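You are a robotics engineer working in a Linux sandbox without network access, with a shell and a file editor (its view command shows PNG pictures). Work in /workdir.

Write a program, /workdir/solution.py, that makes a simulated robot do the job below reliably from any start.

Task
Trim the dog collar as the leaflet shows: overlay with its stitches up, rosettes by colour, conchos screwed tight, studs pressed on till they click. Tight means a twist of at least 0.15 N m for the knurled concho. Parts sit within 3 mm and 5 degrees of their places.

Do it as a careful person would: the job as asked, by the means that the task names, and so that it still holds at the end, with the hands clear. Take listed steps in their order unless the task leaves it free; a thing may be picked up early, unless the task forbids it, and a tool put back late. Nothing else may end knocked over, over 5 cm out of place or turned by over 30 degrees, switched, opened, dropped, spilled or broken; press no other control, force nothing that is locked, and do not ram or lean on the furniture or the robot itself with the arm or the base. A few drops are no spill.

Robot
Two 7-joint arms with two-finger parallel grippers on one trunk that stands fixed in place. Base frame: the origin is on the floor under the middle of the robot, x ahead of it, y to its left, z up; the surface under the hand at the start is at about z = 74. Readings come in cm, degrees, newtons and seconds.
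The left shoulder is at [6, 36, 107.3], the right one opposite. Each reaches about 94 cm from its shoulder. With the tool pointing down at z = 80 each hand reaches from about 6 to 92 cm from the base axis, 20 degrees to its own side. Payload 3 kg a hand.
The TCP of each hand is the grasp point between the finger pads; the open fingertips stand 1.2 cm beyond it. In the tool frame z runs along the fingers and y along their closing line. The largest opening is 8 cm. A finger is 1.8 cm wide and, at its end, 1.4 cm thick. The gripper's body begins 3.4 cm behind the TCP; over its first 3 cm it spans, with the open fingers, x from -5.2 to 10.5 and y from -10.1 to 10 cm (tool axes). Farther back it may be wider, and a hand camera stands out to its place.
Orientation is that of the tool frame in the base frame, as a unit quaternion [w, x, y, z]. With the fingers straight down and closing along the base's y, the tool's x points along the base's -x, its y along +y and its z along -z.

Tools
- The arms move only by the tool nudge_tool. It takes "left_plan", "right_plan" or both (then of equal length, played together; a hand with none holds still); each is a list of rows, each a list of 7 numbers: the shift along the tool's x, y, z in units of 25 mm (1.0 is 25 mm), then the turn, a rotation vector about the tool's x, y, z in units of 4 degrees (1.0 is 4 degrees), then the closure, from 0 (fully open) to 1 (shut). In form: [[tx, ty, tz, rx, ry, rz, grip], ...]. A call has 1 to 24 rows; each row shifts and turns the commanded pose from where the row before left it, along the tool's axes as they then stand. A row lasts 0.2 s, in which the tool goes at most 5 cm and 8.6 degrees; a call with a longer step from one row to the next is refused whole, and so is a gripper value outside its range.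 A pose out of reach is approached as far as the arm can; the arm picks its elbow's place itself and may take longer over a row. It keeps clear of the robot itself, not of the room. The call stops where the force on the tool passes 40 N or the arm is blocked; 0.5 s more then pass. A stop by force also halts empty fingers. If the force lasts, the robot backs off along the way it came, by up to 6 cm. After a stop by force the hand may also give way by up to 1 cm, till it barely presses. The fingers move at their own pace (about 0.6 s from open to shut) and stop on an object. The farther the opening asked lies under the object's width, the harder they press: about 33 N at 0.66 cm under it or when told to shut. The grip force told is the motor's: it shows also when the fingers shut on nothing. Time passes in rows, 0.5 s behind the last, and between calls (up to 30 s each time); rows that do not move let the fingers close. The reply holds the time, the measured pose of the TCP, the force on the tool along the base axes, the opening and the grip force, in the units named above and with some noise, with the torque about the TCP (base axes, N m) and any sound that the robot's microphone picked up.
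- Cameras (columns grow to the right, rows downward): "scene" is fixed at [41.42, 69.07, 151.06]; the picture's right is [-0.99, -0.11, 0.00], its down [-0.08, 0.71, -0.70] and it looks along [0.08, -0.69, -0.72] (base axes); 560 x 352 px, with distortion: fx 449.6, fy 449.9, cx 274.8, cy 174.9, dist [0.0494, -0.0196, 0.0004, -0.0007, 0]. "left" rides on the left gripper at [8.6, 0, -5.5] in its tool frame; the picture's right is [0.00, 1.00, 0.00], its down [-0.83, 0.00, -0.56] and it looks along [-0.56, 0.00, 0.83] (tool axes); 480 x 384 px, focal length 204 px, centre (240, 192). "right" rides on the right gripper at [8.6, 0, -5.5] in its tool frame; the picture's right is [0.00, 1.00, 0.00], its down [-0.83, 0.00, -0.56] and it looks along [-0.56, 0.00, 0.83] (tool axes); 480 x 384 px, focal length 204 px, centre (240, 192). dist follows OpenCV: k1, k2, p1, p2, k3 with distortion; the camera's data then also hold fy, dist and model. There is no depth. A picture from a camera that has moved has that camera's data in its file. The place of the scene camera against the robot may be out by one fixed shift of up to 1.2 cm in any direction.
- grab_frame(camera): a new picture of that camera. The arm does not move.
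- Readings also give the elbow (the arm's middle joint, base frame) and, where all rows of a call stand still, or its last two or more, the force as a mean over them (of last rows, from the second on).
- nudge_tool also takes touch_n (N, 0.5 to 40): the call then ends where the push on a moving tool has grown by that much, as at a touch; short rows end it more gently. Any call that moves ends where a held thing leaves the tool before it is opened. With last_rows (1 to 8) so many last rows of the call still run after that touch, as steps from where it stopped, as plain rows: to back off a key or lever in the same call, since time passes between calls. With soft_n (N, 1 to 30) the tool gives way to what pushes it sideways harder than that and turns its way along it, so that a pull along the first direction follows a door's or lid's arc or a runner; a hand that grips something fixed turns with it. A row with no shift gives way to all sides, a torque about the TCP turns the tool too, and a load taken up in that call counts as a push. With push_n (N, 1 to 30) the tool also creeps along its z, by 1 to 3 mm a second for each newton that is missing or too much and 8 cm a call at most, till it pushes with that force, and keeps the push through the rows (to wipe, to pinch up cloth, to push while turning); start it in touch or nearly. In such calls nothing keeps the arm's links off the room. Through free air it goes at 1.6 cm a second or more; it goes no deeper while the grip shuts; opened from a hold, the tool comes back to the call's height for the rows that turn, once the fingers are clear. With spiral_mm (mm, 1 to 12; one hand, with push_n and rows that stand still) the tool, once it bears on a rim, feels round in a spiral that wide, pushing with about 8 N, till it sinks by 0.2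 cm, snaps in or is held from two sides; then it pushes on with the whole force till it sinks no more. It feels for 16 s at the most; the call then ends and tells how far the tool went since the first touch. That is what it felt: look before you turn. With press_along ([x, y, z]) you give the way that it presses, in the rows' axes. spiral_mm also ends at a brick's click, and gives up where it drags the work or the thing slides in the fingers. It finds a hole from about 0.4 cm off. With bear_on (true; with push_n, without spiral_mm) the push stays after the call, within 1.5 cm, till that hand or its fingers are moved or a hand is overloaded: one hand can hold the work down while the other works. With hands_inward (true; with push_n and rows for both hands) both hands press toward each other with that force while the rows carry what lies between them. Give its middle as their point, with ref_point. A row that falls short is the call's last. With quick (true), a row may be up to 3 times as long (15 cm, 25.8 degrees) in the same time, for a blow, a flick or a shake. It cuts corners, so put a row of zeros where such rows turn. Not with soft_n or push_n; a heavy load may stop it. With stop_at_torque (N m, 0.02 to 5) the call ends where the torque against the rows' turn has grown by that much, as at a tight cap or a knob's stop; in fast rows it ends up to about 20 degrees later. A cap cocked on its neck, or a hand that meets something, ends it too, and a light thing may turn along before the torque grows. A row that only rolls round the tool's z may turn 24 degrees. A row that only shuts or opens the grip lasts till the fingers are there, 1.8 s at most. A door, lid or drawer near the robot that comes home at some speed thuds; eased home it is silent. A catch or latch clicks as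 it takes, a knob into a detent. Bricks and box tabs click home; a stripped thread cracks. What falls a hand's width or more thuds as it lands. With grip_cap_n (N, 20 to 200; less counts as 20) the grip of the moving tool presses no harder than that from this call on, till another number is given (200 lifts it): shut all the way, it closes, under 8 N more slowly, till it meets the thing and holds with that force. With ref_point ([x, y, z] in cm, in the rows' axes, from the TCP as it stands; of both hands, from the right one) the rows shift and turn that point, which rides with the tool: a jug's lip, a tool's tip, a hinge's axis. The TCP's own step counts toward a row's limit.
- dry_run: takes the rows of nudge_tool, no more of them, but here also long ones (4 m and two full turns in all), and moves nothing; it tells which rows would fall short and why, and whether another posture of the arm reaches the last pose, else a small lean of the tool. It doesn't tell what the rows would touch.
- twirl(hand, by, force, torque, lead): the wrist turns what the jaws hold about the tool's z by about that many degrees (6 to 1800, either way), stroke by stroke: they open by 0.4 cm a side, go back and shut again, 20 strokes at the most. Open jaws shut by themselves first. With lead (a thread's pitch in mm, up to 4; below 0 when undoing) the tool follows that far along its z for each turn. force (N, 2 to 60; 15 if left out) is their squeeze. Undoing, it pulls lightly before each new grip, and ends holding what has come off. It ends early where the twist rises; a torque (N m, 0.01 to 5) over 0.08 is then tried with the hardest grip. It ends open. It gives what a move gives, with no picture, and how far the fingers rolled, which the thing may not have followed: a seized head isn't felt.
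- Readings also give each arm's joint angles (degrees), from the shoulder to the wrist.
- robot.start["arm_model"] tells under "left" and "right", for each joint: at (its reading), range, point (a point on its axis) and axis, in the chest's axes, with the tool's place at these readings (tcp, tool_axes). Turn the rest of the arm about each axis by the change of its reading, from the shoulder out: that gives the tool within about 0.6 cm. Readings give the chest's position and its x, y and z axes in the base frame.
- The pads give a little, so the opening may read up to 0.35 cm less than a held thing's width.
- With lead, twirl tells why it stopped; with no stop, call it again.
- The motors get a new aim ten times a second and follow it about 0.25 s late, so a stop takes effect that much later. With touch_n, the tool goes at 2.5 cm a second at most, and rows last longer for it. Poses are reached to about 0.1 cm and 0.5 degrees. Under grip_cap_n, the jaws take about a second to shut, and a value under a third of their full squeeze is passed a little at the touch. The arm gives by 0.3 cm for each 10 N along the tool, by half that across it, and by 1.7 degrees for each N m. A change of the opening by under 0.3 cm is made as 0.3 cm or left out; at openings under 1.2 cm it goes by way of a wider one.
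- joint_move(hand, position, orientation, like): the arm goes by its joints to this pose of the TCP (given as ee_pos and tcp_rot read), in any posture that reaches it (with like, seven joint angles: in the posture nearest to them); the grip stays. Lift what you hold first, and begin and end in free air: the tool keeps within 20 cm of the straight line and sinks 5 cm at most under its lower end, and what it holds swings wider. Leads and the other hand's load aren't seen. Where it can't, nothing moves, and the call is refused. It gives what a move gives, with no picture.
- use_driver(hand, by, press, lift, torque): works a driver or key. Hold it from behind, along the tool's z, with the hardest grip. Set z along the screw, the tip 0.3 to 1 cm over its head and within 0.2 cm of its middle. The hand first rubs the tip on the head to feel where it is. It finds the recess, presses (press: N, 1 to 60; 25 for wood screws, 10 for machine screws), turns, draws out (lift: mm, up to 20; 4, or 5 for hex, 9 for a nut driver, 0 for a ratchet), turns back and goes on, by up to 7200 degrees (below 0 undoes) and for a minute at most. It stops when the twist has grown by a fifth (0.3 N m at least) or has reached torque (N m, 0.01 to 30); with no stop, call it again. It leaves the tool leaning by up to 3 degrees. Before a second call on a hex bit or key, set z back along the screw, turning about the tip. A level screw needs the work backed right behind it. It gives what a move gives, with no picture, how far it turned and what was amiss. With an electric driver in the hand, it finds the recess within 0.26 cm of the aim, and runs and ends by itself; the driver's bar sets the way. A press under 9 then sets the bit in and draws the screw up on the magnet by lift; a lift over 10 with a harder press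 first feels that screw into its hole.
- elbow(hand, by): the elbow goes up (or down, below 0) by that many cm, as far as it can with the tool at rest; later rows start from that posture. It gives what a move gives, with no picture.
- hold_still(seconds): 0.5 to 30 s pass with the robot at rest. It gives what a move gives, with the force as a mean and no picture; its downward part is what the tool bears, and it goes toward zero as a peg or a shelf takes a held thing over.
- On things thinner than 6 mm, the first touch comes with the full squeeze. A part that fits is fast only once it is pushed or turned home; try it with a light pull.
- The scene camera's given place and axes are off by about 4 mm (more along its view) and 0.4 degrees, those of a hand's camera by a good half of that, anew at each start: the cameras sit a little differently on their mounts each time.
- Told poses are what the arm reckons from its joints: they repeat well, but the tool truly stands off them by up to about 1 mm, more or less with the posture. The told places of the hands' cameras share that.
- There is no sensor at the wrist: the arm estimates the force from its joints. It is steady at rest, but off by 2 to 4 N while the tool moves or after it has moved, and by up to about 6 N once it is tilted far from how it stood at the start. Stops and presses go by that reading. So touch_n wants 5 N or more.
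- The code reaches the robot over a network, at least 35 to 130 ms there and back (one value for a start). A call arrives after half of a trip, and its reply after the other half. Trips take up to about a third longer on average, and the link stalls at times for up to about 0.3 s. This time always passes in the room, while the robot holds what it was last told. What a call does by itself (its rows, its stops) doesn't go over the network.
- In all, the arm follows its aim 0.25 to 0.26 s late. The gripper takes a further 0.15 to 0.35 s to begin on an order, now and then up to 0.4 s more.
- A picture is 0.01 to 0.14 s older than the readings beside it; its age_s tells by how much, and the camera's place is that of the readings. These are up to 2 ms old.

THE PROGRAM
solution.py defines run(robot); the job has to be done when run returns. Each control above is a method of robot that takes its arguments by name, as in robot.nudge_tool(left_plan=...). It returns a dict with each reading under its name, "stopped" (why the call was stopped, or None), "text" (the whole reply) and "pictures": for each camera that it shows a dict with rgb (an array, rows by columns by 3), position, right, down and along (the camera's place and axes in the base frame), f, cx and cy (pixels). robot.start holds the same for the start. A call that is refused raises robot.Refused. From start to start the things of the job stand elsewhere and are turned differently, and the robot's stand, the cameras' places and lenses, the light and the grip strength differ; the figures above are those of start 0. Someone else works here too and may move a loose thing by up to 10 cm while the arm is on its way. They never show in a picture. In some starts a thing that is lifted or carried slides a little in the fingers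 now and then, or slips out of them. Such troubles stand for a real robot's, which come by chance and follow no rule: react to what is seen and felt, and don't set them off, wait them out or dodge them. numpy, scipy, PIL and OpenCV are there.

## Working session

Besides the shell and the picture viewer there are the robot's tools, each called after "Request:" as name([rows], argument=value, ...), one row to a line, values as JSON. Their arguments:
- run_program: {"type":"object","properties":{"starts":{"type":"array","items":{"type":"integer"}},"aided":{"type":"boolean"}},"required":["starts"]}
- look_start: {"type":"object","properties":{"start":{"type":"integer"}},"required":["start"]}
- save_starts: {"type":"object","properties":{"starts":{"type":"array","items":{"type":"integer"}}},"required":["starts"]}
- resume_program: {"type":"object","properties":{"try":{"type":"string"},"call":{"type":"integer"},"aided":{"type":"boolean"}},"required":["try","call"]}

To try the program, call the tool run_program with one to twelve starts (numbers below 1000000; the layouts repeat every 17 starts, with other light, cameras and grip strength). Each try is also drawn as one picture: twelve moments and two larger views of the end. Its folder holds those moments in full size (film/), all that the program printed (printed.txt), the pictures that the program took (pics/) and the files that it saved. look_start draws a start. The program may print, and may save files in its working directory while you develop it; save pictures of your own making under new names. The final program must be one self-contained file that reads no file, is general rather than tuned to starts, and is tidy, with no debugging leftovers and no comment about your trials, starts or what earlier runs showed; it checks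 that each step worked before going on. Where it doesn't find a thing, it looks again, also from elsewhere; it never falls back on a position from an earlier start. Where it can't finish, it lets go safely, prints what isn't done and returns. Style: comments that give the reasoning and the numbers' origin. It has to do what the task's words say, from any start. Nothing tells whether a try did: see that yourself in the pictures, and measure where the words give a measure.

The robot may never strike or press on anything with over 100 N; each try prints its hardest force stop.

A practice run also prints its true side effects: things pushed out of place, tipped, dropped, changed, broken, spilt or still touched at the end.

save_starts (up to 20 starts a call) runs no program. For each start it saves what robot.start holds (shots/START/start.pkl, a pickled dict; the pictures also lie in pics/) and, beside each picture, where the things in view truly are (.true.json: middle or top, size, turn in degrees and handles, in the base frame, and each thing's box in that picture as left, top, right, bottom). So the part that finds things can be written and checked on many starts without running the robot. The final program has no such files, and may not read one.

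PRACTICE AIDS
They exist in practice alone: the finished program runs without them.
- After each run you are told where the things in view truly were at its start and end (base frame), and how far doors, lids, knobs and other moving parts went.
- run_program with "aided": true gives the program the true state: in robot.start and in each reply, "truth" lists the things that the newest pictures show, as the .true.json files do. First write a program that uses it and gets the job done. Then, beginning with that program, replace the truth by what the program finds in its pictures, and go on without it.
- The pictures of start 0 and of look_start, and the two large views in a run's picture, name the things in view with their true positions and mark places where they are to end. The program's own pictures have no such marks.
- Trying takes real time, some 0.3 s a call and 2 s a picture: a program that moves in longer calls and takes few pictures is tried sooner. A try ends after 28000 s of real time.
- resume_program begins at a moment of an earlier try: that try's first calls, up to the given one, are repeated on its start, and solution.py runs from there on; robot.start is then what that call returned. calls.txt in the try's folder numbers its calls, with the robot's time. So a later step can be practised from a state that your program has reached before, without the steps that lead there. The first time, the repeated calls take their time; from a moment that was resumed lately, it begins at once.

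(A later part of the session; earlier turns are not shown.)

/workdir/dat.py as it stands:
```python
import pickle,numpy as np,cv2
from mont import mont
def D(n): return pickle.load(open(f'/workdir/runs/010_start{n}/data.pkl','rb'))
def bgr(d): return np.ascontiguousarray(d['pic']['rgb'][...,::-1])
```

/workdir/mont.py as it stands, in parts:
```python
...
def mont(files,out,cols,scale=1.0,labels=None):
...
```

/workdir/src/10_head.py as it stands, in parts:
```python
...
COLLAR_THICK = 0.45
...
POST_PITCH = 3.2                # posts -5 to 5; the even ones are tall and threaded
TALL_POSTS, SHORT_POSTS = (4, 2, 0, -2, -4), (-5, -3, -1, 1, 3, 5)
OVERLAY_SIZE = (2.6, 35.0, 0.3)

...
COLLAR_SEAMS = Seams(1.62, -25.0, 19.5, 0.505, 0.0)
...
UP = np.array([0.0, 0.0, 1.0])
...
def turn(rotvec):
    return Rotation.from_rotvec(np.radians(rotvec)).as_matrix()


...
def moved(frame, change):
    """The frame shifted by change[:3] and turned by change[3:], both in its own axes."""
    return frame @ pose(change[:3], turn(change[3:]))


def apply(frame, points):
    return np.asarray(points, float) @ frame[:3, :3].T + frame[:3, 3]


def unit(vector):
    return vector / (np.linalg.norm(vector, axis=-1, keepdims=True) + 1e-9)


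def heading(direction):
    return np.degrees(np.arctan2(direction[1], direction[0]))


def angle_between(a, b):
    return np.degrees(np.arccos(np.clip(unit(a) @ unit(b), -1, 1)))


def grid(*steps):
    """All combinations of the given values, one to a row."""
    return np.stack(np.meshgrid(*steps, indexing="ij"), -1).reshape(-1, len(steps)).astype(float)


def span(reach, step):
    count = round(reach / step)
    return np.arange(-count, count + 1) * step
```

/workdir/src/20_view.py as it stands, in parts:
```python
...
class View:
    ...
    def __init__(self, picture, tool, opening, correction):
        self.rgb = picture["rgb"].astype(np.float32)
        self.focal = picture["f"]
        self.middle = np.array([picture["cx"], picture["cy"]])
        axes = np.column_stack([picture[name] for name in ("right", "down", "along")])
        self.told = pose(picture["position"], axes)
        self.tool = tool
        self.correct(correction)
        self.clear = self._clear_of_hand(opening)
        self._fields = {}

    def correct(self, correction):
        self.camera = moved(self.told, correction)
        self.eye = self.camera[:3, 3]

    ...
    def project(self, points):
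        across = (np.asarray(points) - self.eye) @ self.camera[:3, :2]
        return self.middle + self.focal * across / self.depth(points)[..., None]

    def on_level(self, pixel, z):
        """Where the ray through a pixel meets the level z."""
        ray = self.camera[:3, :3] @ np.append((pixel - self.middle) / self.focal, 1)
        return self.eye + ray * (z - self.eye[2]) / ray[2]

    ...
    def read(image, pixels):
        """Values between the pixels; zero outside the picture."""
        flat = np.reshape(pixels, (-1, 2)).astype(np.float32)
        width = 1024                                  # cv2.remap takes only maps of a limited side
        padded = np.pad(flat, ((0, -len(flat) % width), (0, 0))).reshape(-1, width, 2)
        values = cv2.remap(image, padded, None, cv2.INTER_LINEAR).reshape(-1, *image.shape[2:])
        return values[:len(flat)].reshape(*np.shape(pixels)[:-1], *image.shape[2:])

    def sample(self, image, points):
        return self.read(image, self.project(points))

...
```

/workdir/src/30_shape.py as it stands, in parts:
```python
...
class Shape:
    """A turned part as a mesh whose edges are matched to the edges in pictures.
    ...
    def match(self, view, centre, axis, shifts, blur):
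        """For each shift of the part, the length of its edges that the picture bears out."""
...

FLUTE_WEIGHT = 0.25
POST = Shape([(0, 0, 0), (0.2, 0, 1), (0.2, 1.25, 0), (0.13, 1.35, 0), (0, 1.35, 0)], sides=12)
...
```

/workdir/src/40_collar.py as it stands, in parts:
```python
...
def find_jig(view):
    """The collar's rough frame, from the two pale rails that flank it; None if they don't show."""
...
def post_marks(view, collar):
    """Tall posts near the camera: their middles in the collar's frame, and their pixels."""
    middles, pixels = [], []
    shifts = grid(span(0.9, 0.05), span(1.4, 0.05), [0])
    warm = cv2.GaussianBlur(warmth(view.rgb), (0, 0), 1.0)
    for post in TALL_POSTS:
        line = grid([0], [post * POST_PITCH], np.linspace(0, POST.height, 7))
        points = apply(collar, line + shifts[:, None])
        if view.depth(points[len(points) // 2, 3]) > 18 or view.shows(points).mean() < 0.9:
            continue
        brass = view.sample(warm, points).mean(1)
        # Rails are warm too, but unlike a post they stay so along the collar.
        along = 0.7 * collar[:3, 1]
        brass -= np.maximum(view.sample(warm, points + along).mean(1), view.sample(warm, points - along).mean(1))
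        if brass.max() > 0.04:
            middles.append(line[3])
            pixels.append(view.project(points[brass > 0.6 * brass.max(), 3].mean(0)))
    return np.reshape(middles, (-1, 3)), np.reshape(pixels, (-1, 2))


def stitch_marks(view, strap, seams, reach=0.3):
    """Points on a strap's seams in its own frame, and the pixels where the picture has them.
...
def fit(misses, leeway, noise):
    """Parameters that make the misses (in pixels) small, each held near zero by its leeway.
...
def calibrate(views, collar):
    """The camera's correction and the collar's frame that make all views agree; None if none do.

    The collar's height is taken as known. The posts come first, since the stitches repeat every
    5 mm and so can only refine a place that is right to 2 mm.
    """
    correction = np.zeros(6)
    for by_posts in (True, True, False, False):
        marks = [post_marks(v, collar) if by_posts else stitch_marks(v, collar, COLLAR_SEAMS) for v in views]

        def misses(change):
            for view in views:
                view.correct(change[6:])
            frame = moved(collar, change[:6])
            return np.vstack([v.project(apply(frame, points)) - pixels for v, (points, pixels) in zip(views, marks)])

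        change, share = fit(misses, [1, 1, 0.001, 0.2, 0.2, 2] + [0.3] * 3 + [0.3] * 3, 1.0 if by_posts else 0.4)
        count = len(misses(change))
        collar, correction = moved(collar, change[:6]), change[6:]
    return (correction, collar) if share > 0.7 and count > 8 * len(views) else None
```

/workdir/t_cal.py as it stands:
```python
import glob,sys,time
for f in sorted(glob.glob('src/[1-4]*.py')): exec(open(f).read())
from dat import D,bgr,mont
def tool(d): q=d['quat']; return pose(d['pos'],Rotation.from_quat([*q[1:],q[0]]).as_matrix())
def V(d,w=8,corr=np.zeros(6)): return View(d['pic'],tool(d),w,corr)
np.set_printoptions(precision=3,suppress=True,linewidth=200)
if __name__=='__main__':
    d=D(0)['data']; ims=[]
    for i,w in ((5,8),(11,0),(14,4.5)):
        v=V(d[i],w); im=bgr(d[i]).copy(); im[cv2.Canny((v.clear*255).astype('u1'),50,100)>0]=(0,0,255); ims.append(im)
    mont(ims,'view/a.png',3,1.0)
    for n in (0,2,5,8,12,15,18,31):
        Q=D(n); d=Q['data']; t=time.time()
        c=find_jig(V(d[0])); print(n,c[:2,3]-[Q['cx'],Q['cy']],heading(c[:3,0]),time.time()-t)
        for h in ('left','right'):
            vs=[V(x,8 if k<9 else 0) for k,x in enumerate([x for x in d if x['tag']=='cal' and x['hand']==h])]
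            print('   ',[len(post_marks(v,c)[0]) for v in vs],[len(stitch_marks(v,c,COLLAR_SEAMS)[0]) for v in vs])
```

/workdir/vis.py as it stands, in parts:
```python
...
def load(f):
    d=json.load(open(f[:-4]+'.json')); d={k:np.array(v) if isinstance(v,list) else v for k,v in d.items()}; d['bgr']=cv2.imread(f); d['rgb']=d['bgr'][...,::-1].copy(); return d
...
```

View /workdir/view/a.png

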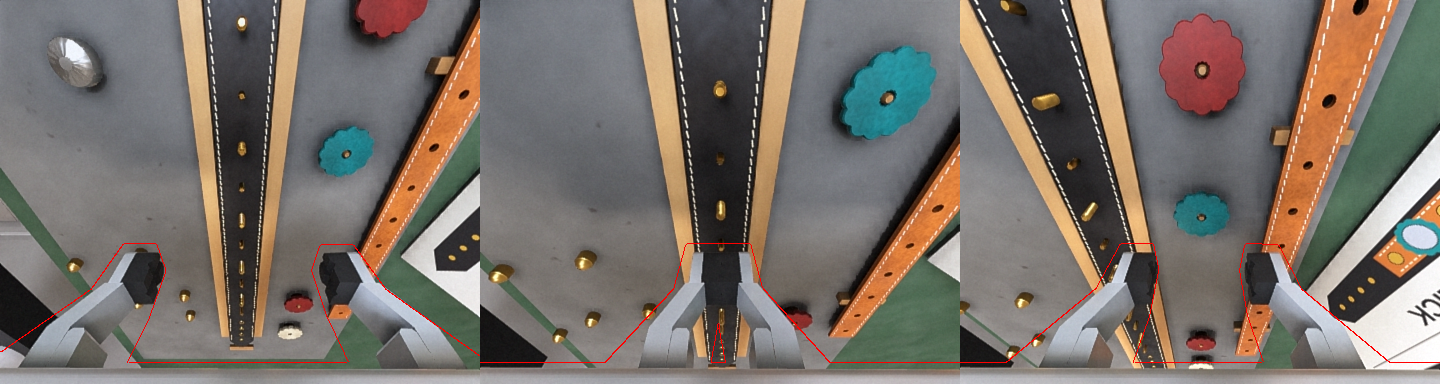

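```bash
cd /workdir && cat > t_k.py <<'E'
from t_cal import *
def cal_posts(views,collar):
    for it in range(2):
        marks=[post_marks(v,collar) for v in views]
        def misses(change):
            for view in views: view.correct(change[6:])
            frame=moved(collar,change[:6])
            return np.vstack([v.project(apply(frame,p))-px for v,(p,px) in zip(views,marks)])
        ch,share=fit(misses,[1,1,.001,.2,.2,2]+[.3]*6,1.0); m=misses(ch); collar=moved(collar,ch[:6])
    return ch[6:],collar,share,np.sqrt((m**2).mean())
for n in (0,2,5,8,12,15,18,31):
    Q=D(n); d=Q['data']; c=find_jig(V(d[0]))
    for h in ('left','right'):
        vs=[V(x,8 if k<9 else 0) for k,x in enumerate([x for x in d if x['tag']=='cal' and x['hand']==h])]
        c[2,3]=[x for x in d if x['tag']=='touch' and x['hand']==h][0]['pos'][2]-1.2+COLLAR_THICK
        corr,col,share,rms=cal_posts(vs,c)
        # stitch pitch/phase per side
        res=[]
        for side in (-1,1):
            Y=[];O=[];X=[]
            for v in vs:
                p,px=stitch_marks(v,col,COLLAR_SEAMS)
                for a,b in zip(p,px):
                    if a[0]*side>0 and abs(a[1])<16:
                        q=apply(np.linalg.inv(col),v.on_level(b,col[2,3])); Y.append(a[1]); O.append(q[1]-a[1]); X.append(q[0])
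            Y=np.array(Y);z=np.exp(2j*np.pi*np.array(O)/.505)
            sl=np.arange(-.05,.05,.0002); S=np.array([(z*np.exp(-2j*np.pi*s*Y/.505)).mean() for s in sl]); k=abs(S).argmax()
            res+= [np.median(X),.505/(1-sl[k]),np.angle(S[k])/2/np.pi*.505,abs(S[k])]
        print(n,h[0],corr,col[:3,3]-[Q['cx'],Q['cy'],75.85],'%.2f %.2f'%(share,rms),np.array(res))
E
python3 t_k.py
```

```text
0 l [-0.019 -0.058  0.055 -0.144 -0.181  0.068] [0.086 0.048 0.01 ] 1.00 0.59 [-1.633  0.502 -0.188  0.875  1.623  0.503 -0.195  0.873]
0 r [-0.13   0.292 -0.154 -0.214 -0.14   0.063] [-0.076 -0.049  0.05 ] 1.00 0.39 [-1.637  0.502 -0.134  0.885  1.629  0.502 -0.129  0.886]
2 l [ 0.072  0.199  0.005 -0.095  0.027  0.004] [ 0.136 -0.049  0.05 ] 1.00 0.80 [-1.628  0.503 -0.189  0.691  1.623  0.501 -0.173  0.67 ]
2 r [-0.291  0.112 -0.225 -0.13   0.076  0.118] [-0.111  0.007  0.02 ] 1.00 0.54 [-1.626  0.502 -0.138  0.842  1.625  0.502 -0.14   0.831]
5 l [ 0.029 -0.068  0.452 -0.164 -0.082  0.126] [ 0.03  -0.054  0.03 ] 1.00 0.42 [-1.622  0.502 -0.192  0.882  1.632  0.502 -0.194  0.883]
5 r [ 0.052  0.211  0.378 -0.203  0.105 -0.02 ] [0.026 0.065 0.01 ] 1.00 0.31 [-1.619  0.502 -0.144  0.893  1.636  0.502 -0.137  0.91 ]
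8 l [-0.091  0.213 -0.198 -0.094  0.     0.026] [ 0.157 -0.032  0.09 ] 1.00 0.49 [-1.628  0.503 -0.213  0.852  1.637  0.503 -0.218  0.839]
8 r [-0.203 -0.06  -0.213 -0.092 -0.099  0.104] [-0.035  0.115  0.01 ] 1.00 0.28 [-1.616  0.501 -0.163  0.875  1.632  0.502 -0.151  0.879]
12 l [ 0.185  0.065  0.313 -0.298  0.02   0.069] [ 0.003 -0.07   0.03 ] 1.00 0.73 [-1.618  0.502 -0.206  0.875  1.631  0.502 -0.21   0.868]
12 r [-0.177 -0.01  -0.279 -0.052 -0.002  0.143] [ 0.029  0.161 -0.09 ] 1.00 0.42 [-1.611  0.503 -0.14   0.871  1.624  0.502 -0.137  0.893]
15 l [ 0.117 -0.188  0.268 -0.209 -0.281  0.013] [-0.005 -0.076  0.06 ] 0.97 0.70 [-1.627  0.503 -0.209  0.845  1.63   0.502 -0.204  0.854]
15 r [ 0.304 -0.123 -0.245 -0.109  0.085 -0.024] [0.037 0.117 0.02 ] 1.00 0.36 [-1.629  0.502 -0.143  0.822  1.634  0.502 -0.139  0.83 ]
18 l [ 0.094 -0.043 -0.213 -0.087  0.03   0.074] [ 0.057 -0.104  0.06 ] 1.00 0.46 [-1.62   0.503 -0.223  0.844  1.636  0.502 -0.202  0.91 ]
18 r [ 0.128  0.143 -0.094 -0.092 -0.264  0.114] [-0.036  0.141  0.05 ] 1.00 0.31 [-1.62   0.502 -0.147  0.891  1.63   0.501 -0.152  0.871]
31 l [ 0.154  0.096 -0.153 -0.322  0.123  0.121] [0.142 0.008 0.04 ] 1.00 0.53 [-1.622  0.502 -0.2    0.854  1.64   0.502 -0.198  0.807]
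31 r [-0.135 -0.194 -0.276 -0.297 -0.067 -0.044] [-0.113 -0.068 -0.   ] 1.00 0.42 [-1.619  0.501 -0.156  0.796  1.629  0.501 -0.146  0.826]
```

```bash
cd /workdir && sed -i 's/^COLLAR_SEAMS = .*/COLLAR_SEAMS = Seams(1.627, -25.0, 19.5, 0.502, -0.175)/' src/10_head.py && cat > t_k2.py <<'E'
from t_cal import *
import pickle
CAL={}; A=[]
for n in (0,2,5,8,12,15,18,31):
    Q=D(n); d=Q['data']; c=find_jig(V(d[0]))
    for h in ('left','right'):
        vs=[V(x,8 if k<9 else 0) for k,x in enumerate([x for x in d if x['tag']=='cal' and x['hand']==h])]
        c[2,3]=[x for x in d if x['tag']=='touch' and x['hand']==h][0]['pos'][2]-1.2+COLLAR_THICK
        t=time.time(); r=calibrate(vs,c)
        if r is None: print(n,h,'FAIL'); continue
        corr,col=r; CAL[n,h]=r; pv=[]
        for v in vs:
            p,px=stitch_marks(v,col,COLLAR_SEAMS)
            o=np.array([apply(np.linalg.inv(col),v.on_level(b,col[2,3]))-a for a,b in zip(p,px)])
            A+=list(np.column_stack([p[:,:2],o[:,:2]])); pv.append(np.median(o[:,:2],0)*10)
        print(n,h[0],corr,col[:3,3]-[Q['cx'],Q['cy'],75.85],Rotation.from_matrix(col[:3,:3]).as_rotvec(degrees=True),'%.1fs'%(time.time()-t),'per view mm',np.abs(pv).max(0))
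A=np.array(A)
for y in np.unique(A[:,1].round(2)):
    s=A[abs(A[:,1]-y)<.01]; print('%.1f'%y,len(s),np.median(s[s[:,0]<0,2:],0),np.median(s[s[:,0]>0,2:],0),s[:,2:].std(0))
pickle.dump(CAL,open('cal.pkl','wb'))
E
python3 t_k2.py 2>&1 | grep -v Warn
```

```text
0 l [ 0.002 -0.117  0.063 -0.206 -0.276  0.092] [0.069 0.053 0.01 ] [ 0.011 -0.205  0.078] 0.7s per view mm [0.159 0.239]
0 r [-0.149  0.25  -0.145 -0.209 -0.071  0.101] [-0.081 -0.024  0.05 ] [-0.003  0.02  -0.117] 0.6s per view mm [0.236 0.078]
2 l [ 0.096  0.205  0.005  0.111 -0.016  0.033] [ 0.133 -0.038  0.05 ] [0.037 0.104 0.11 ] 0.7s per view mm [0.629 0.741]
2 r [-0.294  0.069 -0.229 -0.111  0.124  0.121] [-0.125  0.034  0.02 ] [-0.001  0.048 -0.01 ] 0.7s per view mm [0.252 1.344]
5 l [ 0.035 -0.152  0.455 -0.335 -0.113  0.286] [ 0.011 -0.05   0.03 ] [ 0.036  0.029 -0.142] 0.6s per view mm [0.258 0.12 ]
5 r [ 0.045  0.162  0.382 -0.231  0.142 -0.035] [0.021 0.081 0.01 ] [ 0.057  0.067 -0.05 ] 0.7s per view mm [0.231 0.189]
8 l [-0.094  0.192 -0.166 -0.009  0.023  0.125] [ 0.144 -0.045  0.09 ] [ 0.07  -0.054  0.027] 0.6s per view mm [0.311 0.281]
8 r [-0.176 -0.071 -0.223  0.    -0.196  0.225] [-0.031  0.123  0.01 ] [-0.005 -0.074 -0.123] 0.6s per view mm [0.281 0.407]
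12 l [ 0.206  0.061  0.307 -0.19  -0.036  0.138] [ 0.002 -0.088  0.03 ] [ 0.052 -0.085 -0.285] 0.7s per view mm [0.26  0.485]
12 r [-0.191 -0.068 -0.279 -0.111  0.036  0.297] [ 0.034  0.176 -0.09 ] [ 0.096  0.049 -0.103] 0.7s per view mm [0.262 0.156]
15 l [ 0.135 -0.238  0.284 -0.254 -0.317  0.11 ] [-0.002 -0.083  0.06 ] [-0.016 -0.067 -0.094] 0.7s per view mm [0.347 0.453]
15 r [ 0.288 -0.164 -0.238 -0.086  0.156 -0.059] [0.033 0.138 0.02 ] [-0.066 -0.007  0.027] 0.6s per view mm [0.13  0.315]
18 l [ 0.086 -0.013 -0.202  0.174  0.036  0.199] [ 0.044 -0.115  0.06 ] [ 0.001  0.137 -0.136] 0.6s per view mm [0.271 0.249]
18 r [ 0.187  0.1   -0.107 -0.128 -0.444  0.345] [-0.025  0.155  0.05 ] [ 0.098  0.038 -0.173] 0.6s per view mm [0.197 0.489]
31 l [ 0.171  0.061 -0.151 -0.328  0.032  0.43 ] [0.126 0.004 0.04 ] [ 0.037 -0.174 -0.353] 0.7s per view mm [0.577 1.163]
31 r [-0.135 -0.302 -0.303 -0.557 -0.067 -0.084] [-0.121 -0.048 -0.   ] [-0.13   0.073 -0.01 ] 0.6s per view mm [0.311 0.606]
-21.9 9 [-0.019 -0.044] [ 0.012 -0.008] [0.033 0.077]
-21.1 15 [-0.016  0.003] [0.003 0.009] [0.036 0.059]
-20.3 19 [-0.02   0.016] [-0.001  0.012] [0.034 0.066]
-19.5 30 [-0.011  0.02 ] [ 0.027 -0.028] [0.035 0.055]
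-18.7 32 [-0.002  0.015] [ 0.005 -0.02 ] [0.031 0.044]
-17.9 41 [-0.008  0.006] [0.002 0.007] [0.028 0.038]
-17.1 59 [-0.003  0.008] [-0.003  0.002] [0.023 0.036]
-16.3 64 [0.003 0.003] [-0.003  0.015] [0.025 0.038]
-15.5 85 [-0.     0.002] [-0.002  0.004] [0.028 0.044]
-14.7 95 [0.002 0.001] [-0.003  0.013] [0.028 0.045]
-13.9 101 [ 0.004 -0.001] [-0.004  0.004] [0.029 0.045]
-13.1 137 [0.004 0.001] [0.    0.006] [0.023 0.04 ]
-12.3 151 [ 0.005 -0.004] [0.    0.001] [0.023 0.043]
-11.5 160 [ 0.005 -0.004] [-0.004  0.008] [0.024 0.042]
-10.7 161 [ 0.006 -0.009] [-0.001  0.008] [0.022 0.039]
-9.9 169 [0.002 0.001] [0.    0.003] [0.021 0.039]
-9.1 166 [ 0.004 -0.005] [0.003 0.004] [0.022 0.039]
-8.3 178 [ 0.004 -0.006] [-0.002  0.001] [0.023 0.041]
-7.5 185 [ 0.002 -0.004] [-0.002 -0.   ] [0.022 0.041]
-6.7 190 [ 0.002 -0.004] [0.    0.002] [0.022 0.04 ]
-5.9 178 [ 0.005 -0.006] [-0.     0.001] [0.022 0.039]
-5.1 185 [ 0.004 -0.012] [-0.004  0.002] [0.023 0.038]
-4.3 182 [ 0.005 -0.01 ] [ 0.    -0.001] [0.025 0.04 ]
-3.5 178 [ 0.003 -0.006] [ 0.004 -0.005] [0.025 0.038]
-2.7 187 [ 0.005 -0.012] [-0.    -0.005] [0.027 0.038]
-1.9 162 [ 0.002 -0.006] [ 0.002 -0.004] [0.028 0.037]
-1.1 161 [ 0.001 -0.003] [ 0.002 -0.006] [0.027 0.034]
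-0.3 166 [ 0.001 -0.002] [ 0.003 -0.001] [0.027 0.033]
0.5 164 [-0.    -0.001] [0.002 0.002] [0.025 0.031]
1.3 171 [-0.003  0.002] [ 0.001 -0.002] [0.026 0.033]
2.1 192 [-0.007 -0.001] [-0.     0.004] [0.023 0.031]
2.9 186 [-0.002  0.004] [-0.002  0.003] [0.026 0.031]
3.7 184 [0.002 0.001] [-0.     0.003] [0.025 0.033]
4.5 182 [-0.003  0.006] [-0.003  0.006] [0.024 0.033]
5.3 186 [0.003 0.002] [-0.004  0.001] [0.026 0.031]
6.1 198 [ 0.003 -0.   ] [-0.003  0.004] [0.024 0.037]
6.9 196 [0.002 0.003] [-0.002  0.003] [0.026 0.035]
7.7 197 [ 0.004 -0.002] [-0.001  0.001] [0.026 0.033]
8.5 178 [ 0.003 -0.002] [-0.001  0.004] [0.024 0.036]
9.3 174 [ 0.004 -0.003] [-0.004  0.003] [0.025 0.035]
10.1 170 [ 0.002 -0.002] [-0.002  0.002] [0.025 0.032]
10.9 169 [ 0.003 -0.003] [-0.002 -0.003] [0.024 0.033]
11.7 165 [ 0.006 -0.005] [ 0.001 -0.001] [0.024 0.034]
12.5 157 [ 0.002 -0.003] [-0.002 -0.001] [0.024 0.037]
13.3 109 [-0.001 -0.003] [-0.001  0.006] [0.024 0.037]
14.1 102 [-0.     0.004] [-0.007  0.002] [0.025 0.036]
14.9 95 [0.001 0.002] [-0.008  0.001] [0.029 0.038]
15.7 78 [-0.004  0.007] [-0.006  0.01 ] [0.031 0.04 ]
16.5 68 [ 0.002 -0.003] [0.001 0.012] [0.032 0.037]
17.3 51 [-0.002  0.001] [-0.001  0.013] [0.032 0.033]
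18.1 31 [0.017 0.004] [-0.014  0.017] [0.04  0.039]
```

```bash
cd /workdir && python3 - <<'E'
import re
s=open('src/20_view.py').read()
s=s.replace('''self.middle = np.array([picture["cx"], picture["cy"]])''','''self.middle = np.array([picture["cx"], picture["cy"]]) - 0.5      # told from the pixels' corner''')
open('src/20_view.py','w').write(s)
s=open('src/40_collar.py').read()
a=s.index('        def misses(change):'); b=s.index('    return (correction, collar) if')
s=s[:a]+'''        def misses(change):
            frame = moved(collar, change[:6])
            rows = []
            for view, (points, pixels), stray in zip(views, marks, change[12:].reshape(-1, 3)):
                view.correct(change[6:12])
                rows.append(view.project(apply(frame, points) + stray) - pixels)
            return np.vstack(rows)

        # Leeway of the collar, of the camera, and of each view for the arm's own small errors.
        leeway = [1, 1, 0.001, 0.2, 0.2, 2] + [0.3] * 6 + [0.02] * 3 * len(views)
        change, share = fit(misses, leeway, 1.0 if by_posts else 0.4)
        count = len(misses(change))
        collar, correction = moved(collar, change[:6]), change[6:12]
'''+s[b:]
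open('src/40_collar.py','w').write(s)
E
python3 t_k2.py 2>&1 | grep -v Warn | head -16
cat > t_f.py <<'E'
from t_cal import *
import pickle
CAL=pickle.load(open('cal.pkl','rb')); ims=[];lab=[]; ref=None
for (n,h),(corr,col) in CAL.items():
    x=[x for x in D(n)['data'] if x['tag']=='cal' and x['hand']==h][9]
    v=V(x,0,corr); zs=np.arange(2,-2,-.02); ys=np.arange(-2,2,.02)
    P=grid([0.6],zs,ys)[:,[0,2,1]].reshape(len(zs),len(ys),3)
    o=v.sample(v.rgb,apply(v.tool,P)); g=np.log(o.mean(-1)+10).astype('f')
    if ref is None: ref=g[45:150,45:155]
    r=cv2.matchTemplate(g,ref,cv2.TM_CCOEFF_NORMED); i,j=np.unravel_index(r.argmax(),r.shape)
    print(n,h,'dz %.2f dy %.2f'%((i-45)*.02,(j-45)*.02),'%.2f'%r.max())
    o=np.ascontiguousarray(np.clip(o*1.6,0,255)[...,::-1].astype('u1')); o[:,100]=(0,0,255); o[40]=(0,0,255); o[100]=(0,0,255); ims.append(o); lab.append(f'{n}{h[0]}')
mont(ims,'view/a.png',8,0.9,lab)
E
python3 t_f.py
```

```text
0 l [-0.021 -0.109  0.068 -0.043 -0.301  0.035] [0.076 0.053 0.01 ] [-0.027 -0.136  0.151] 1.2s per view mm [0.185 0.239]
0 r [-0.169  0.234 -0.134 -0.121 -0.111  0.073] [-0.087 -0.027  0.05 ] [ 0.001  0.029 -0.078] 1.2s per view mm [0.223 0.115]
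2 l [ 0.056  0.208  0.017  0.27  -0.023  0.043] [ 0.121 -0.029  0.05 ] [-0.054  0.045  0.068] 1.2s per view mm [0.748 0.617]
2 r [-0.278  0.062 -0.23  -0.047 -0.07   0.331] [-0.104  0.027  0.02 ] [-0.044  0.043 -0.268] 1.2s per view mm [0.514 0.985]
5 l [ 0.016 -0.174  0.463 -0.283 -0.159  0.196] [ 0.017 -0.05   0.03 ] [ 0.015  0.049 -0.051] 1.2s per view mm [0.261 0.213]
5 r [ 0.038  0.164  0.384 -0.088  0.055 -0.03 ] [0.025 0.079 0.01 ] [ 0.041 -0.012 -0.089] 1.2s per view mm [0.281 0.236]
8 l [-0.11   0.144 -0.158 -0.058 -0.045  0.07 ] [ 0.151 -0.044  0.09 ] [ 0.044 -0.079  0.129] 1.2s per view mm [0.329 0.286]
8 r [-0.189 -0.092 -0.216  0.076 -0.269  0.223] [-0.032  0.119  0.01 ] [ 0.04 -0.07 -0.11] 1.2s per view mm [0.265 0.392]
12 l [ 0.176  0.039  0.322 -0.129 -0.07   0.12 ] [-0.002 -0.085  0.03 ] [ 0.023 -0.057 -0.234] 1.3s per view mm [0.268 0.501]
12 r [-0.189 -0.089 -0.274 -0.042 -0.08   0.218] [ 0.022  0.17  -0.09 ] [ 0.122  0.001 -0.014] 1.3s per view mm [0.347 0.262]
15 l [ 0.082 -0.243  0.289 -0.144 -0.256  0.068] [ 0.    -0.085  0.06 ] [-0.024 -0.084 -0.026] 1.2s per view mm [0.315 0.453]
15 r [ 0.275 -0.145 -0.227  0.125  0.091 -0.037] [0.031 0.135 0.02 ] [-0.07  -0.019  0.02 ] 1.2s per view mm [0.202 0.348]
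18 l [ 0.085 -0.049 -0.2    0.162 -0.066  0.154] [ 0.05  -0.117  0.06 ] [ 0.007  0.247 -0.087] 1.3s per view mm [0.234 0.276]
18 r [ 0.183  0.063 -0.114 -0.146 -0.543  0.23 ] [-0.037  0.152  0.05 ] [ 0.044 -0.048 -0.043] 1.2s per view mm [0.342 0.591]
31 l [ 0.121  0.049 -0.143 -0.207  0.113  0.268] [0.133 0.001 0.04 ] [ 0.022 -0.145 -0.175] 1.2s per view mm [0.397 1.046]
31 r [-0.167 -0.229 -0.28  -0.11  -0.083 -0.037] [-0.115 -0.047 -0.   ] [-0.108  0.094 -0.04 ] 1.3s per view mm [0.389 0.703]
0 left dz 0.00 dy 0.00 1.00
0 right dz 0.02 dy 0.00 0.94
2 left dz 0.04 dy 0.02 0.97
2 right dz 0.04 dy 0.06 0.96
5 left dz 0.08 dy -0.08 0.98
5 right dz 0.08 dy -0.08 0.97
8 left dz 0.02 dy -0.02 0.97
8 right dz 0.10 dy 0.00 0.95
12 left dz 0.08 dy -0.10 0.98
12 right dz 0.06 dy -0.14 0.94
15 left dz 0.12 dy -0.12 0.98
15 right dz 0.12 dy -0.12 0.96
18 left dz 0.12 dy -0.02 0.97
18 right dz 0.14 dy 0.04 0.95
31 left dz 0.00 dy -0.02 0.99
31 right dz 0.02 dy 0.04 0.96
```

View /workdir/view/a.png

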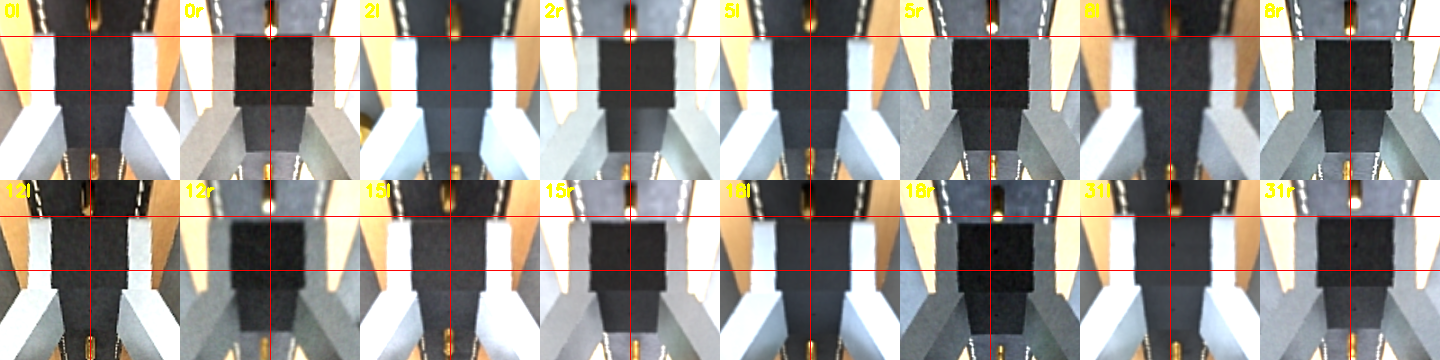

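```bash
cd /workdir && cat >> src/40_collar.py <<'E'
def finger_middle(view):
    """Where the shut fingers meet, along the tool's y: their black pads lie evenly about it."""
    ys = span(1.5, 0.01)
    points = apply(view.tool, grid([0.6], ys, np.linspace(0, 0.9, 10))).reshape(len(ys), -1, 3)
    slope = np.gradient(np.log(view.sample(view.rgb, points).mean((1, 2)) + 10))
    widths = np.arange(70, 100)                       # each pad shows about 0.85 cm wide
    middles = np.arange(-30, 31) + len(ys) // 2
    even = [np.maximum(-slope[i - widths], 0) @ np.maximum(slope[i + widths], 0) for i in middles]
    return ys[middles[np.argmax(even)]]


E
cat > t_p.py <<'E'
from t_cal import *
import pickle
from scipy.optimize import minimize
CAL=pickle.load(open('cal.pkl','rb'))
def cases(name):
    out=[]
    for (n,h),(corr,col) in CAL.items():
        d=[x for x in D(n)['data'] if x['tag'][0]=='part' and x['hand']==h and name in x['tag'][1]]
        for k in range(0,len(d),3):
            out.append((n,d[k]['tag'],[V(x,4.5,corr) for x in d[k:k+3]],col))
    return out
def best(shape,views,c,axis,steps=((.3,.1,1.5),(.08,.04,0.7),(.03,.015,0.7))):
    for r,s,b in steps:
        sh=grid(span(r,s),span(r,s),span(r,s)); sc=sum(shape.match(v,c,axis,sh,b)[0] for v in views); c=c+sh[sc.argmax()]
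    return c,sc.max()
if __name__=='__main__':
  for (n,h),(corr,col) in CAL.items():
    x=[x for x in D(n)['data'] if x['tag']=='cal' and x['hand']==h][9]; print(n,h[0],'%.2f'%finger_middle(V(x,0,corr)),end='; ')
  print()
  for name,shape,mk,p0 in (('concho',CONCHO,lambda p:Shape([(0,0,0),(.27,0,1),(p[0],0,1),(p[0],p[1],1),(p[2],p[3],1),(0,p[3],0)],fluted=(2,3)),[1.2,.85,.35,1.3]),
                         ('stud',STUD,lambda p:Shape([(0,0,0),(.2,0,1),(p[0],0,1),(p[0],p[1],1),(p[2],(p[1]+p[3])/2+.05,0),(.15,p[3],0),(0,p[3],0)]),[.65,.7,.4,1.2])):
    C=[c for c in cases(name) if c[1][3]==0 and not(c[0]==2 and c[1][2][0]>55 and name=='concho')]
    p=np.array(p0)
    base=[best(shape,v,np.array(t[2]),UP)[0]-UP*shape.height/2 for n,t,v,col in C]
    for it in range(2):
        for k in range(4):
            vals=p[k]+span(.15,.025); sc=[]
            for x in vals:
                q=p.copy(); q[k]=x; S=mk(q); sc.append(np.mean([best(S,c[2],b+UP*S.height/2,UP,((.06,.03,.7),))[1] for c,b in zip(C,base)]))
            p[k]=vals[np.argmax(sc)]
            if it: print(name,k,p[k],np.array(sc).round(1))
            S=mk(p); base=[best(S,c[2],b+UP*S.height/2,UP,((.08,.04,0.7),(.03,.015,0.7)))[0]-UP*S.height/2 for c,b in zip(C,base)]
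    print('base - board',np.array([b[2]-(c[3][2,3]-COLLAR_THICK) for c,b in zip(C,base)]).round(2))
E
time python3 t_p.py
```

```text
0 l 0.07; 0 r 0.07; 2 l 0.08; 2 r 0.14; 5 l -0.01; 5 r 0.00; 8 l 0.06; 8 r 0.08; 12 l -0.02; 12 r -0.06; 15 l -0.04; 15 r -0.05; 18 l 0.06; 18 r 0.11; 31 l 0.05; 31 r 0.11; 
concho 0 1.1500000000000001 [20.6 24.9 31.  37.5 43.4 47.1 46.1 40.  33.8 28.7 24.6 21.6 19.3]
concho 1 0.95 [41.5 43.4 44.9 45.9 46.7 47.2 47.5 47.5 47.3 47.3 46.4 44.9 43. ]
concho 2 0.32499999999999996 [36.9 37.5 39.3 42.  45.  47.3 47.5 45.7 43.8 41.9 40.5 39.4 38.5]
concho 3 1.375 [45.4 46.  46.6 47.2 47.2 47.5 47.5 47.4 47.1 46.7 46.2 45.6 45.1]
base - board [-0.05 -0.01 -0.08 -0.06 -0.06 -0.15 -0.13 -0.12 -0.06 -0.09 -0.06 -0.05 -0.05 -0.05 -0.08 -0.07 -0.12  0.02]
stud 0 0.65 [ 8.4 10.8 13.5 16.3 19.5 23.3 26.1 25.1 21.8 18.9 16.4 14.  11.7]
stud 1 0.725 [23.5 24.5 25.2 25.7 25.9 26.  26.1 26.  25.8 25.6 25.1 24.3 23.3]
stud 2 0.275 [25.5 25.6 25.6 25.6 25.7 25.9 26.1 26.2 26.1 26.  25.1 24.9 24.7]
stud 3 1.35 [25.6 25.8 25.9 26.  26.1 26.2 26.2 26.2 26.1 25.9 25.9 25.8 25.6]
base - board [-0.04 -0.06 -0.06 -0.06 -0.   -1.41 -1.41  0.   -1.46 -0.05 -0.03 -0.02 -0.04  0.   -0.02 -0.01 -0.04 -0.04 -0.05  0.02 -1.4   0.02 -0.02]
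real	0m8.924s
user	0m8.047s
sys	0m1.036s
```

```bash
cd /workdir && python3 - <<'E'
s=open('src/30_shape.py').read()
a=s.index('FLUTE_WEIGHT = 0.25')
s=s[:a]+'''FLUTE_WEIGHT = 0.25             # only some flutes catch the light
CONCHO = Shape([(0, 0, 0), (0.27, 0, 1), (1.16, 0, 1), (1.16, 0.9, 1), (0.32, 1.3, 1), (0, 1.3, 0)], fluted=(2, 3))
STUD = Shape([(0, 0, 0), (0.2, 0, 1), (0.66, 0, 1), (0.66, 0.7, 1), (0.3, 1.08, 0), (0.15, 1.2, 0), (0, 1.2, 0)])
ROSETTE = Shape([(0, 0, 0), (0.28, 0, 1), (1.74, 0, 1), (1.74, 0.4, 0.6), (0.28, 0.4, 1), (0, 0.4, 0)])

Found = namedtuple("Found", "centre axis score")


def directions(tilts, step):
    return [turn(h * UP) @ turn((0, tilt, 0)) @ UP for tilt in tilts
            for h in (np.arange(0, 360, step) if tilt % 180 else [0])]


def best_shift(shape, views, centre, axis, shifts, blur):
    """The best of the shifts. Each cm of edge that the part should show costs a little."""
    matches = [shape.match(view, centre, axis, shifts, blur) for view in views]
    scores = sum(found - 0.15 * length for found, length in matches) / len(views)
    return Found(centre + shifts[scores.argmax()], axis, scores.max())


def refine(shape, views, part, turning=True):
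    """Narrow a rough match down to about 0.2 mm and 2 degrees."""
    for step, blur, lean in ((0.08, 1.5, 10), (0.05, 1.0, 6), (0.03, 0.7, 4), (0.015, 0.7, 2)):
        shifts = grid(*[span(2 * step, step)] * 3)
        part = best_shift(shape, views, part.centre, part.axis, shifts, blur)
        for _ in range(3 * turning):
            side = unit(np.cross(part.axis, (0.3, 0.5, 0.4)))
            leaned = [turn(lean * turn(h * part.axis) @ side) @ part.axis for h in range(0, 360, 60)]
            other = max((best_shift(shape, views, part.centre, a, shifts, blur) for a in leaned), key=lambda f: f.score)
            if other.score <= part.score:
                break
            part = other
    return part


def locate(shape, views, guess, reach=1.5):
    """The part near the guess, however it lies. The first view looks down on it."""
    flat = grid(span(reach, 0.12), span(reach, 0.12), [0])
    rough = []
    for axis in directions((0, 25, 50, 70, 90, 115, 150, 180), 24):
        centre = best_shift(shape, views[:1], guess, axis, flat, 2.0).centre
        ray = (centre - views[0].eye) / (centre - views[0].eye)[2]
        shifts = span(1.8, 0.12)[:, None, None] * ray + grid(span(0.12, 0.12), span(0.12, 0.12), [0])
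        rough.append(best_shift(shape, views, centre, axis, shifts.reshape(-1, 3), 2.0))
    leading = sorted(rough, key=lambda f: -f.score)[:5]
    part = max((refine(shape, views, f) for f in leading), key=lambda f: f.score)
    # Nearly every part lies flat, and a slight tilt fits noise: it has to fit clearly better.
    level = max((refine(shape, views, f, turning=False) for f in (rough[0], rough[-1])), key=lambda f: f.score)
    return level if level.score > 0.85 * part.score else part


def likeness(shape, view, part):
    """The share of the part's edges that one view bears out."""
    found, length = shape.match(view, part.centre, part.axis, np.zeros((1, 3)), 0.7)
    return found[0] / length


'''
open('src/30_shape.py','w').write(s)
s=open('src/40_collar.py').read()
s=s.replace('POST.height','TALL_POST')
open('src/40_collar.py','w').write(s)
s=open('src/10_head.py').read()
s=s.replace('OVERLAY_SIZE =','TALL_POST, SHORT_POST = 1.35, 0.85                   # heights over the collar\nOVERLAY_SIZE =')
open('src/10_head.py','w').write(s)
E
cat > t_l.py <<'E'
from t_p import *
for name,shape in (('concho',CONCHO),('stud',STUD)):
    for n,t,views,col in cases(name):
        g=np.array(t[2])+[0.6,-0.5,0]; g[2]=75.6; t0=time.time()
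        out=''
        for vs in (views[:2],views):
            p=locate(shape,vs,g)
            out+=' | err %s tilt %3.0f hd %4.0f sc %.1f %s'%((p.centre-t[2]-col[:3,3]+[D(n)['cx'],D(n)['cy'],75.85]).round(2),angle_between(p.axis,UP),heading(p.axis),p.score,np.array([likeness(shape,v,p) for v in views]).round(2))
        print(n,name[:3],t[3],out,'%.1fs'%(time.time()-t0))
E
python3 t_l.py
```

```text
0 con 180  | err [-0.01 -0.02 -0.06] tilt 180 hd    0 sc 20.8 [1.98 1.63 1.59] | err [-0.01 -0.02 -0.05] tilt 180 hd    0 sc 20.5 [1.98 1.63 1.59] 1.1s
0 con 45  | err [-0.08  0.02  0.09] tilt  46 hd  176 sc 14.5 [0.79 0.96 0.89] | err [-0.07  0.01  0.07] tilt  46 hd  174 sc 13.8 [0.76 0.96 0.93] 1.1s
0 con 0  | err [-0.04  0.01 -0.05] tilt   0 hd    0 sc 13.7 [1.   0.81 0.74] | err [-0.04  0.01 -0.05] tilt   0 hd    0 sc 12.8 [1.   0.81 0.74] 1.0s
2 con 0  | err [-0.04  0.02 -0.05] tilt   0 hd    0 sc 17.9 [1.3  0.99 0.78] | err [-0.03  0.02 -0.04] tilt   0 hd    0 sc 16.1 [1.31 0.98 0.82] 1.1s
2 con 0  | err [-0.02 -0.01 -0.1 ] tilt   0 hd    0 sc 15.2 [1.2  0.81 0.84] | err [-0.02 -0.01 -0.1 ] tilt   0 hd    0 sc 14.4 [1.2  0.81 0.84] 1.1s
2 con 0  | err [-0.03 -0.02 -0.05] tilt   0 hd    0 sc 15.3 [ 1.16  0.84 -0.03] | err [-0.02 -0.02 -0.03] tilt   0 hd    0 sc 9.1 [ 1.14  0.86 -0.03] 1.1s
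5 con 53  | err [-0.06  0.04  0.11] tilt  58 hd -174 sc 10.2 [0.66 0.68 0.75] | err [-0.08  0.04  0.1 ] tilt  56 hd -172 sc 10.7 [0.62 0.71 0.8 ] 1.1s
5 con 0  | err [ 0.    0.02 -0.1 ] tilt   0 hd    0 sc 16.2 [1.22 0.87 0.87] | err [ 0.    0.02 -0.08] tilt   0 hd    0 sc 15.2 [1.22 0.86 0.88] 1.1s
5 con 0  | err [-0.02  0.02 -0.08] tilt   0 hd    0 sc 14.2 [1.19 0.7  0.79] | err [-0.02  0.02 -0.07] tilt   0 hd    0 sc 13.4 [1.19 0.7  0.79] 1.0s
8 con 0  | err [-0.06 -0.03 -0.19] tilt   0 hd    0 sc 12.8 [0.99 0.74 0.51] | err [-0.06 -0.03 -0.14] tilt   0 hd    0 sc 11.1 [0.99 0.71 0.59] 1.1s
8 con 0  | err [-0.05 -0.02 -0.14] tilt   0 hd    0 sc 12.2 [0.92 0.72 0.7 ] | err [-0.04 -0.02 -0.14] tilt   0 hd    0 sc 11.6 [0.88 0.75 0.72] 1.1s
8 con 0  | err [-0.05 -0.01 -0.17] tilt   0 hd    0 sc 11.3 [0.88 0.68 0.59] | err [-0.05 -0.01 -0.15] tilt   0 hd    0 sc 10.3 [0.89 0.66 0.6 ] 1.1s
12 con 180  | err [-0.03  0.07 -0.1 ] tilt 180 hd    0 sc 17.2 [1.66 1.36 1.6 ] | err [-0.02  0.07 -0.09] tilt 180 hd    0 sc 18.3 [1.64 1.38 1.62] 1.2s
12 con 0  | err [-0.01  0.03 -0.08] tilt   0 hd    0 sc 14.5 [1.08 0.82 0.82] | err [-0.01  0.03 -0.06] tilt   0 hd    0 sc 13.8 [1.07 0.82 0.84] 1.2s
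12 con 0  | err [ 0.01 -0.01 -0.13] tilt   0 hd    0 sc 11.2 [1.11 0.47 0.68] | err [-0.    0.   -0.09] tilt   0 hd    0 sc 11.0 [1.01 0.49 0.78] 1.1s
15 con 0  | err [-0.02  0.03 -0.07] tilt   0 hd    0 sc 13.9 [0.95 0.88 0.81] | err [-0.01  0.03 -0.06] tilt   0 hd    0 sc 13.5 [0.95 0.88 0.83] 1.1s
15 con 0  | err [ 0.    0.04 -0.03] tilt   0 hd    0 sc 12.4 [0.97 0.71 0.73] | err [ 0.    0.04 -0.06] tilt   0 hd    0 sc 12.0 [0.98 0.68 0.76] 1.1s
15 con 0  | err [-0.01  0.06 -0.05] tilt   0 hd    0 sc 12.8 [0.96 0.75 0.79] | err [-0.01  0.06 -0.06] tilt   0 hd    0 sc 12.5 [0.96 0.75 0.79] 1.1s
18 con 47  | err [-0.01  0.09 -0.02] tilt  49 hd -180 sc 12.4 [0.76 0.78 0.39] | err [ 0.    0.03 -0.13] tilt  47 hd  179 sc 11.0 [0.68 0.75 0.8 ] 1.2s
18 con 0  | err [-0.02  0.04 -0.06] tilt   0 hd    0 sc 12.2 [0.66 0.94 0.68] | err [-0.01  0.04 -0.03] tilt   0 hd    0 sc 11.5 [0.65 0.93 0.72] 1.0s
18 con 0  | err [ 0.02  0.03 -0.08] tilt   0 hd    0 sc 10.9 [0.69 0.8  0.65] | err [ 0.    0.01 -0.09] tilt   0 hd    0 sc 10.4 [0.72 0.75 0.68] 1.0s
31 con 0  | err [ 0.01  0.   -0.08] tilt   0 hd    0 sc 16.1 [1.24 0.86 0.91] | err [ 0.01 -0.   -0.09] tilt   0 hd    0 sc 15.3 [1.22 0.86 0.92] 1.2s
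31 con 0  | err [-0.01 -0.02 -0.16] tilt   0 hd    0 sc 16.6 [1.34 0.83 0.85] | err [-0.01 -0.02 -0.12] tilt   0 hd    0 sc 15.7 [1.32 0.82 0.93] 1.1s
31 con 0  | err [0.05 0.06 0.02] tilt   0 hd    0 sc 13.9 [1.14 0.72 0.88] | err [0.04 0.05 0.01] tilt   0 hd    0 sc 13.8 [1.09 0.75 0.91] 1.2s
0 stu 0  | err [-0.02 -0.04 -0.53] tilt 180 hd    0 sc 10.1 [1.44 1.55 0.93] | err [-0.   -0.04 -0.51] tilt 180 hd    0 sc 8.7 [1.41 1.55 0.96] 0.7s
0 stu 0  | err [-0.02 -0.05 -0.56] tilt 180 hd    0 sc 9.0 [1.57 1.19 0.9 ] | err [-0.02 -0.05 -0.53] tilt 180 hd    0 sc 7.9 [1.57 1.17 0.96] 0.8s
0 stu 0  | err [-0.   -0.05 -0.52] tilt 180 hd    0 sc 8.7 [1.49 1.19 1.04] | err [-0.   -0.06 -0.53] tilt 180 hd    0 sc 8.1 [1.49 1.2  1.05] 0.8s
2 stu 90  | err [-0.11  0.    0.06] tilt  94 hd   25 sc 7.5 [1.14 0.86 0.81] | err [-0.09 -0.    0.12] tilt  94 hd   25 sc 7.1 [1.15 0.81 0.95] 0.7s
2 stu 0  | err [-0.14 -0.14 -0.57] tilt 170 hd -122 sc 9.6 [1.6  1.   0.78] | err [-0.07 -0.06 -0.55] tilt 180 hd    0 sc 7.4 [1.39 1.12 0.97] 0.8s
2 stu 0  | err [-0.05 -0.01 -0.47] tilt 180 hd    0 sc 8.8 [1.59 1.14 0.83] | err [-0.05 -0.03 -0.49] tilt 180 hd    0 sc 7.6 [1.64 1.07 0.89] 0.7s
5 stu 0  | err [-0.04  0.02 -0.48] tilt 180 hd    0 sc 7.4 [1.2  1.1  1.35] | err [-0.02  0.04 -0.51] tilt 180 hd    0 sc 8.0 [1.17 1.11 1.38] 0.7s
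5 stu 0  | err [-0.03  0.02 -0.49] tilt 180 hd    0 sc 7.2 [1.21 1.06 1.33] | err [-0.02  0.02 -0.52] tilt 180 hd    0 sc 7.8 [1.19 1.07 1.33] 0.7s
5 stu 0  | err [-0.03 -0.03 -0.49] tilt 180 hd    0 sc 8.5 [1.37 1.22 1.08] | err [-0.03 -0.03 -0.47] tilt 180 hd    0 sc 8.0 [1.37 1.21 1.1 ] 0.7s
8 stu 0  | err [-0.04 -0.03 -0.52] tilt 175 hd  -56 sc 8.2 [1.35 0.97 1.4 ] | err [-0.04  0.02 -0.55] tilt 180 hd    0 sc 8.1 [1.19 0.99 1.54] 0.7s
8 stu 0  | err [-0.05 -0.05 -0.56] tilt 180 hd    0 sc 8.5 [1.35 1.27 0.96] | err [-0.05 -0.03 -0.54] tilt 180 hd    0 sc 7.9 [1.36 1.24 1.07] 0.7s
8 stu 0  | err [-0.03 -0.05 -0.51] tilt 180 hd    0 sc 8.6 [1.46 1.2  1.09] | err [-0.03 -0.04 -0.51] tilt 180 hd    0 sc 8.1 [1.43 1.22 1.1 ] 0.7s
12 stu 0  | err [-0.06 -0.05 -0.12] tilt   4 hd  152 sc 8.4 [1.71 1.2  0.53] | err [-0.05 -0.04 -0.02] tilt   0 hd    0 sc 6.0 [1.72 1.11 0.84] 0.7s
12 stu 0  | err [-0.03 -0.06 -0.1 ] tilt   0 hd    0 sc 7.0 [1.74 1.12 0.68] | err [-0.02 -0.06 -0.04] tilt   0 hd    0 sc 6.0 [1.78 1.01 0.91] 0.7s
12 stu 0  | err [-0.01 -0.04 -0.  ] tilt   9 hd -118 sc 7.7 [1.63 0.97 0.88] | err [-0.01 -0.04  0.01] tilt   0 hd    0 sc 6.1 [1.71 0.98 1.04] 0.7s
15 stu 0  | err [ 0.01 -0.05 -0.49] tilt 180 hd    0 sc 8.4 [1.51 1.13 1.03] | err [ 0.01 -0.05 -0.5 ] tilt 180 hd    0 sc 7.9 [1.52 1.12 1.04] 0.7s
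15 stu 0  | err [ 0.   -0.05 -0.48] tilt 180 hd    0 sc 8.3 [1.51 1.1  1.03] | err [ 0.   -0.05 -0.5 ] tilt 180 hd    0 sc 7.7 [1.52 1.09 1.04] 0.7s
15 stu 0  | err [-0.01 -0.05 -0.54] tilt 180 hd    0 sc 8.9 [1.57 1.2  0.99] | err [-0.01 -0.05 -0.51] tilt 180 hd    0 sc 8.2 [1.57 1.2  1.05] 0.7s
18 stu 0  | err [-0.05 -0.07 -0.52] tilt 180 hd    0 sc 8.1 [1.45 1.1  1.02] | err [-0.04 -0.07 -0.51] tilt 180 hd    0 sc 7.7 [1.46 1.09 1.05] 0.7s
18 stu 0  | err [-0.04 -0.04 -0.54] tilt 180 hd    0 sc 8.1 [1.44 1.09 1.04] | err [-0.03 -0.05 -0.54] tilt 180 hd    0 sc 7.8 [1.45 1.09 1.08] 0.7s
18 stu 0  | err [-0.02 -0.12  0.04] tilt   6 hd   91 sc 8.0 [1.76 1.01 1.12] | err [-0.02 -0.12 -0.46] tilt 180 hd    0 sc 6.5 [1.36 0.79 1.  ] 0.7s
31 stu 0  | err [-0.04  0.01 -0.01] tilt   3 hd   89 sc 8.0 [1.74 1.1  1.48] | err [-0.04  0.    0.03] tilt   0 hd    0 sc 7.5 [1.62 1.14 1.59] 0.7s
31 stu 0  | err [-0.03 -0.06 -0.51] tilt 180 hd    0 sc 9.0 [1.53 1.26 0.93] | err [-0.02 -0.06 -0.49] tilt 180 hd    0 sc 8.0 [1.52 1.26 0.96] 0.7s
31 stu 0  | err [ 0.11  0.02 -0.43] tilt 171 hd   54 sc 8.4 [1.43 0.91 0.64] | err [ 0.01 -0.05  0.01] tilt   0 hd    0 sc 6.3 [1.21 1.28 1.13] 0.7s
```

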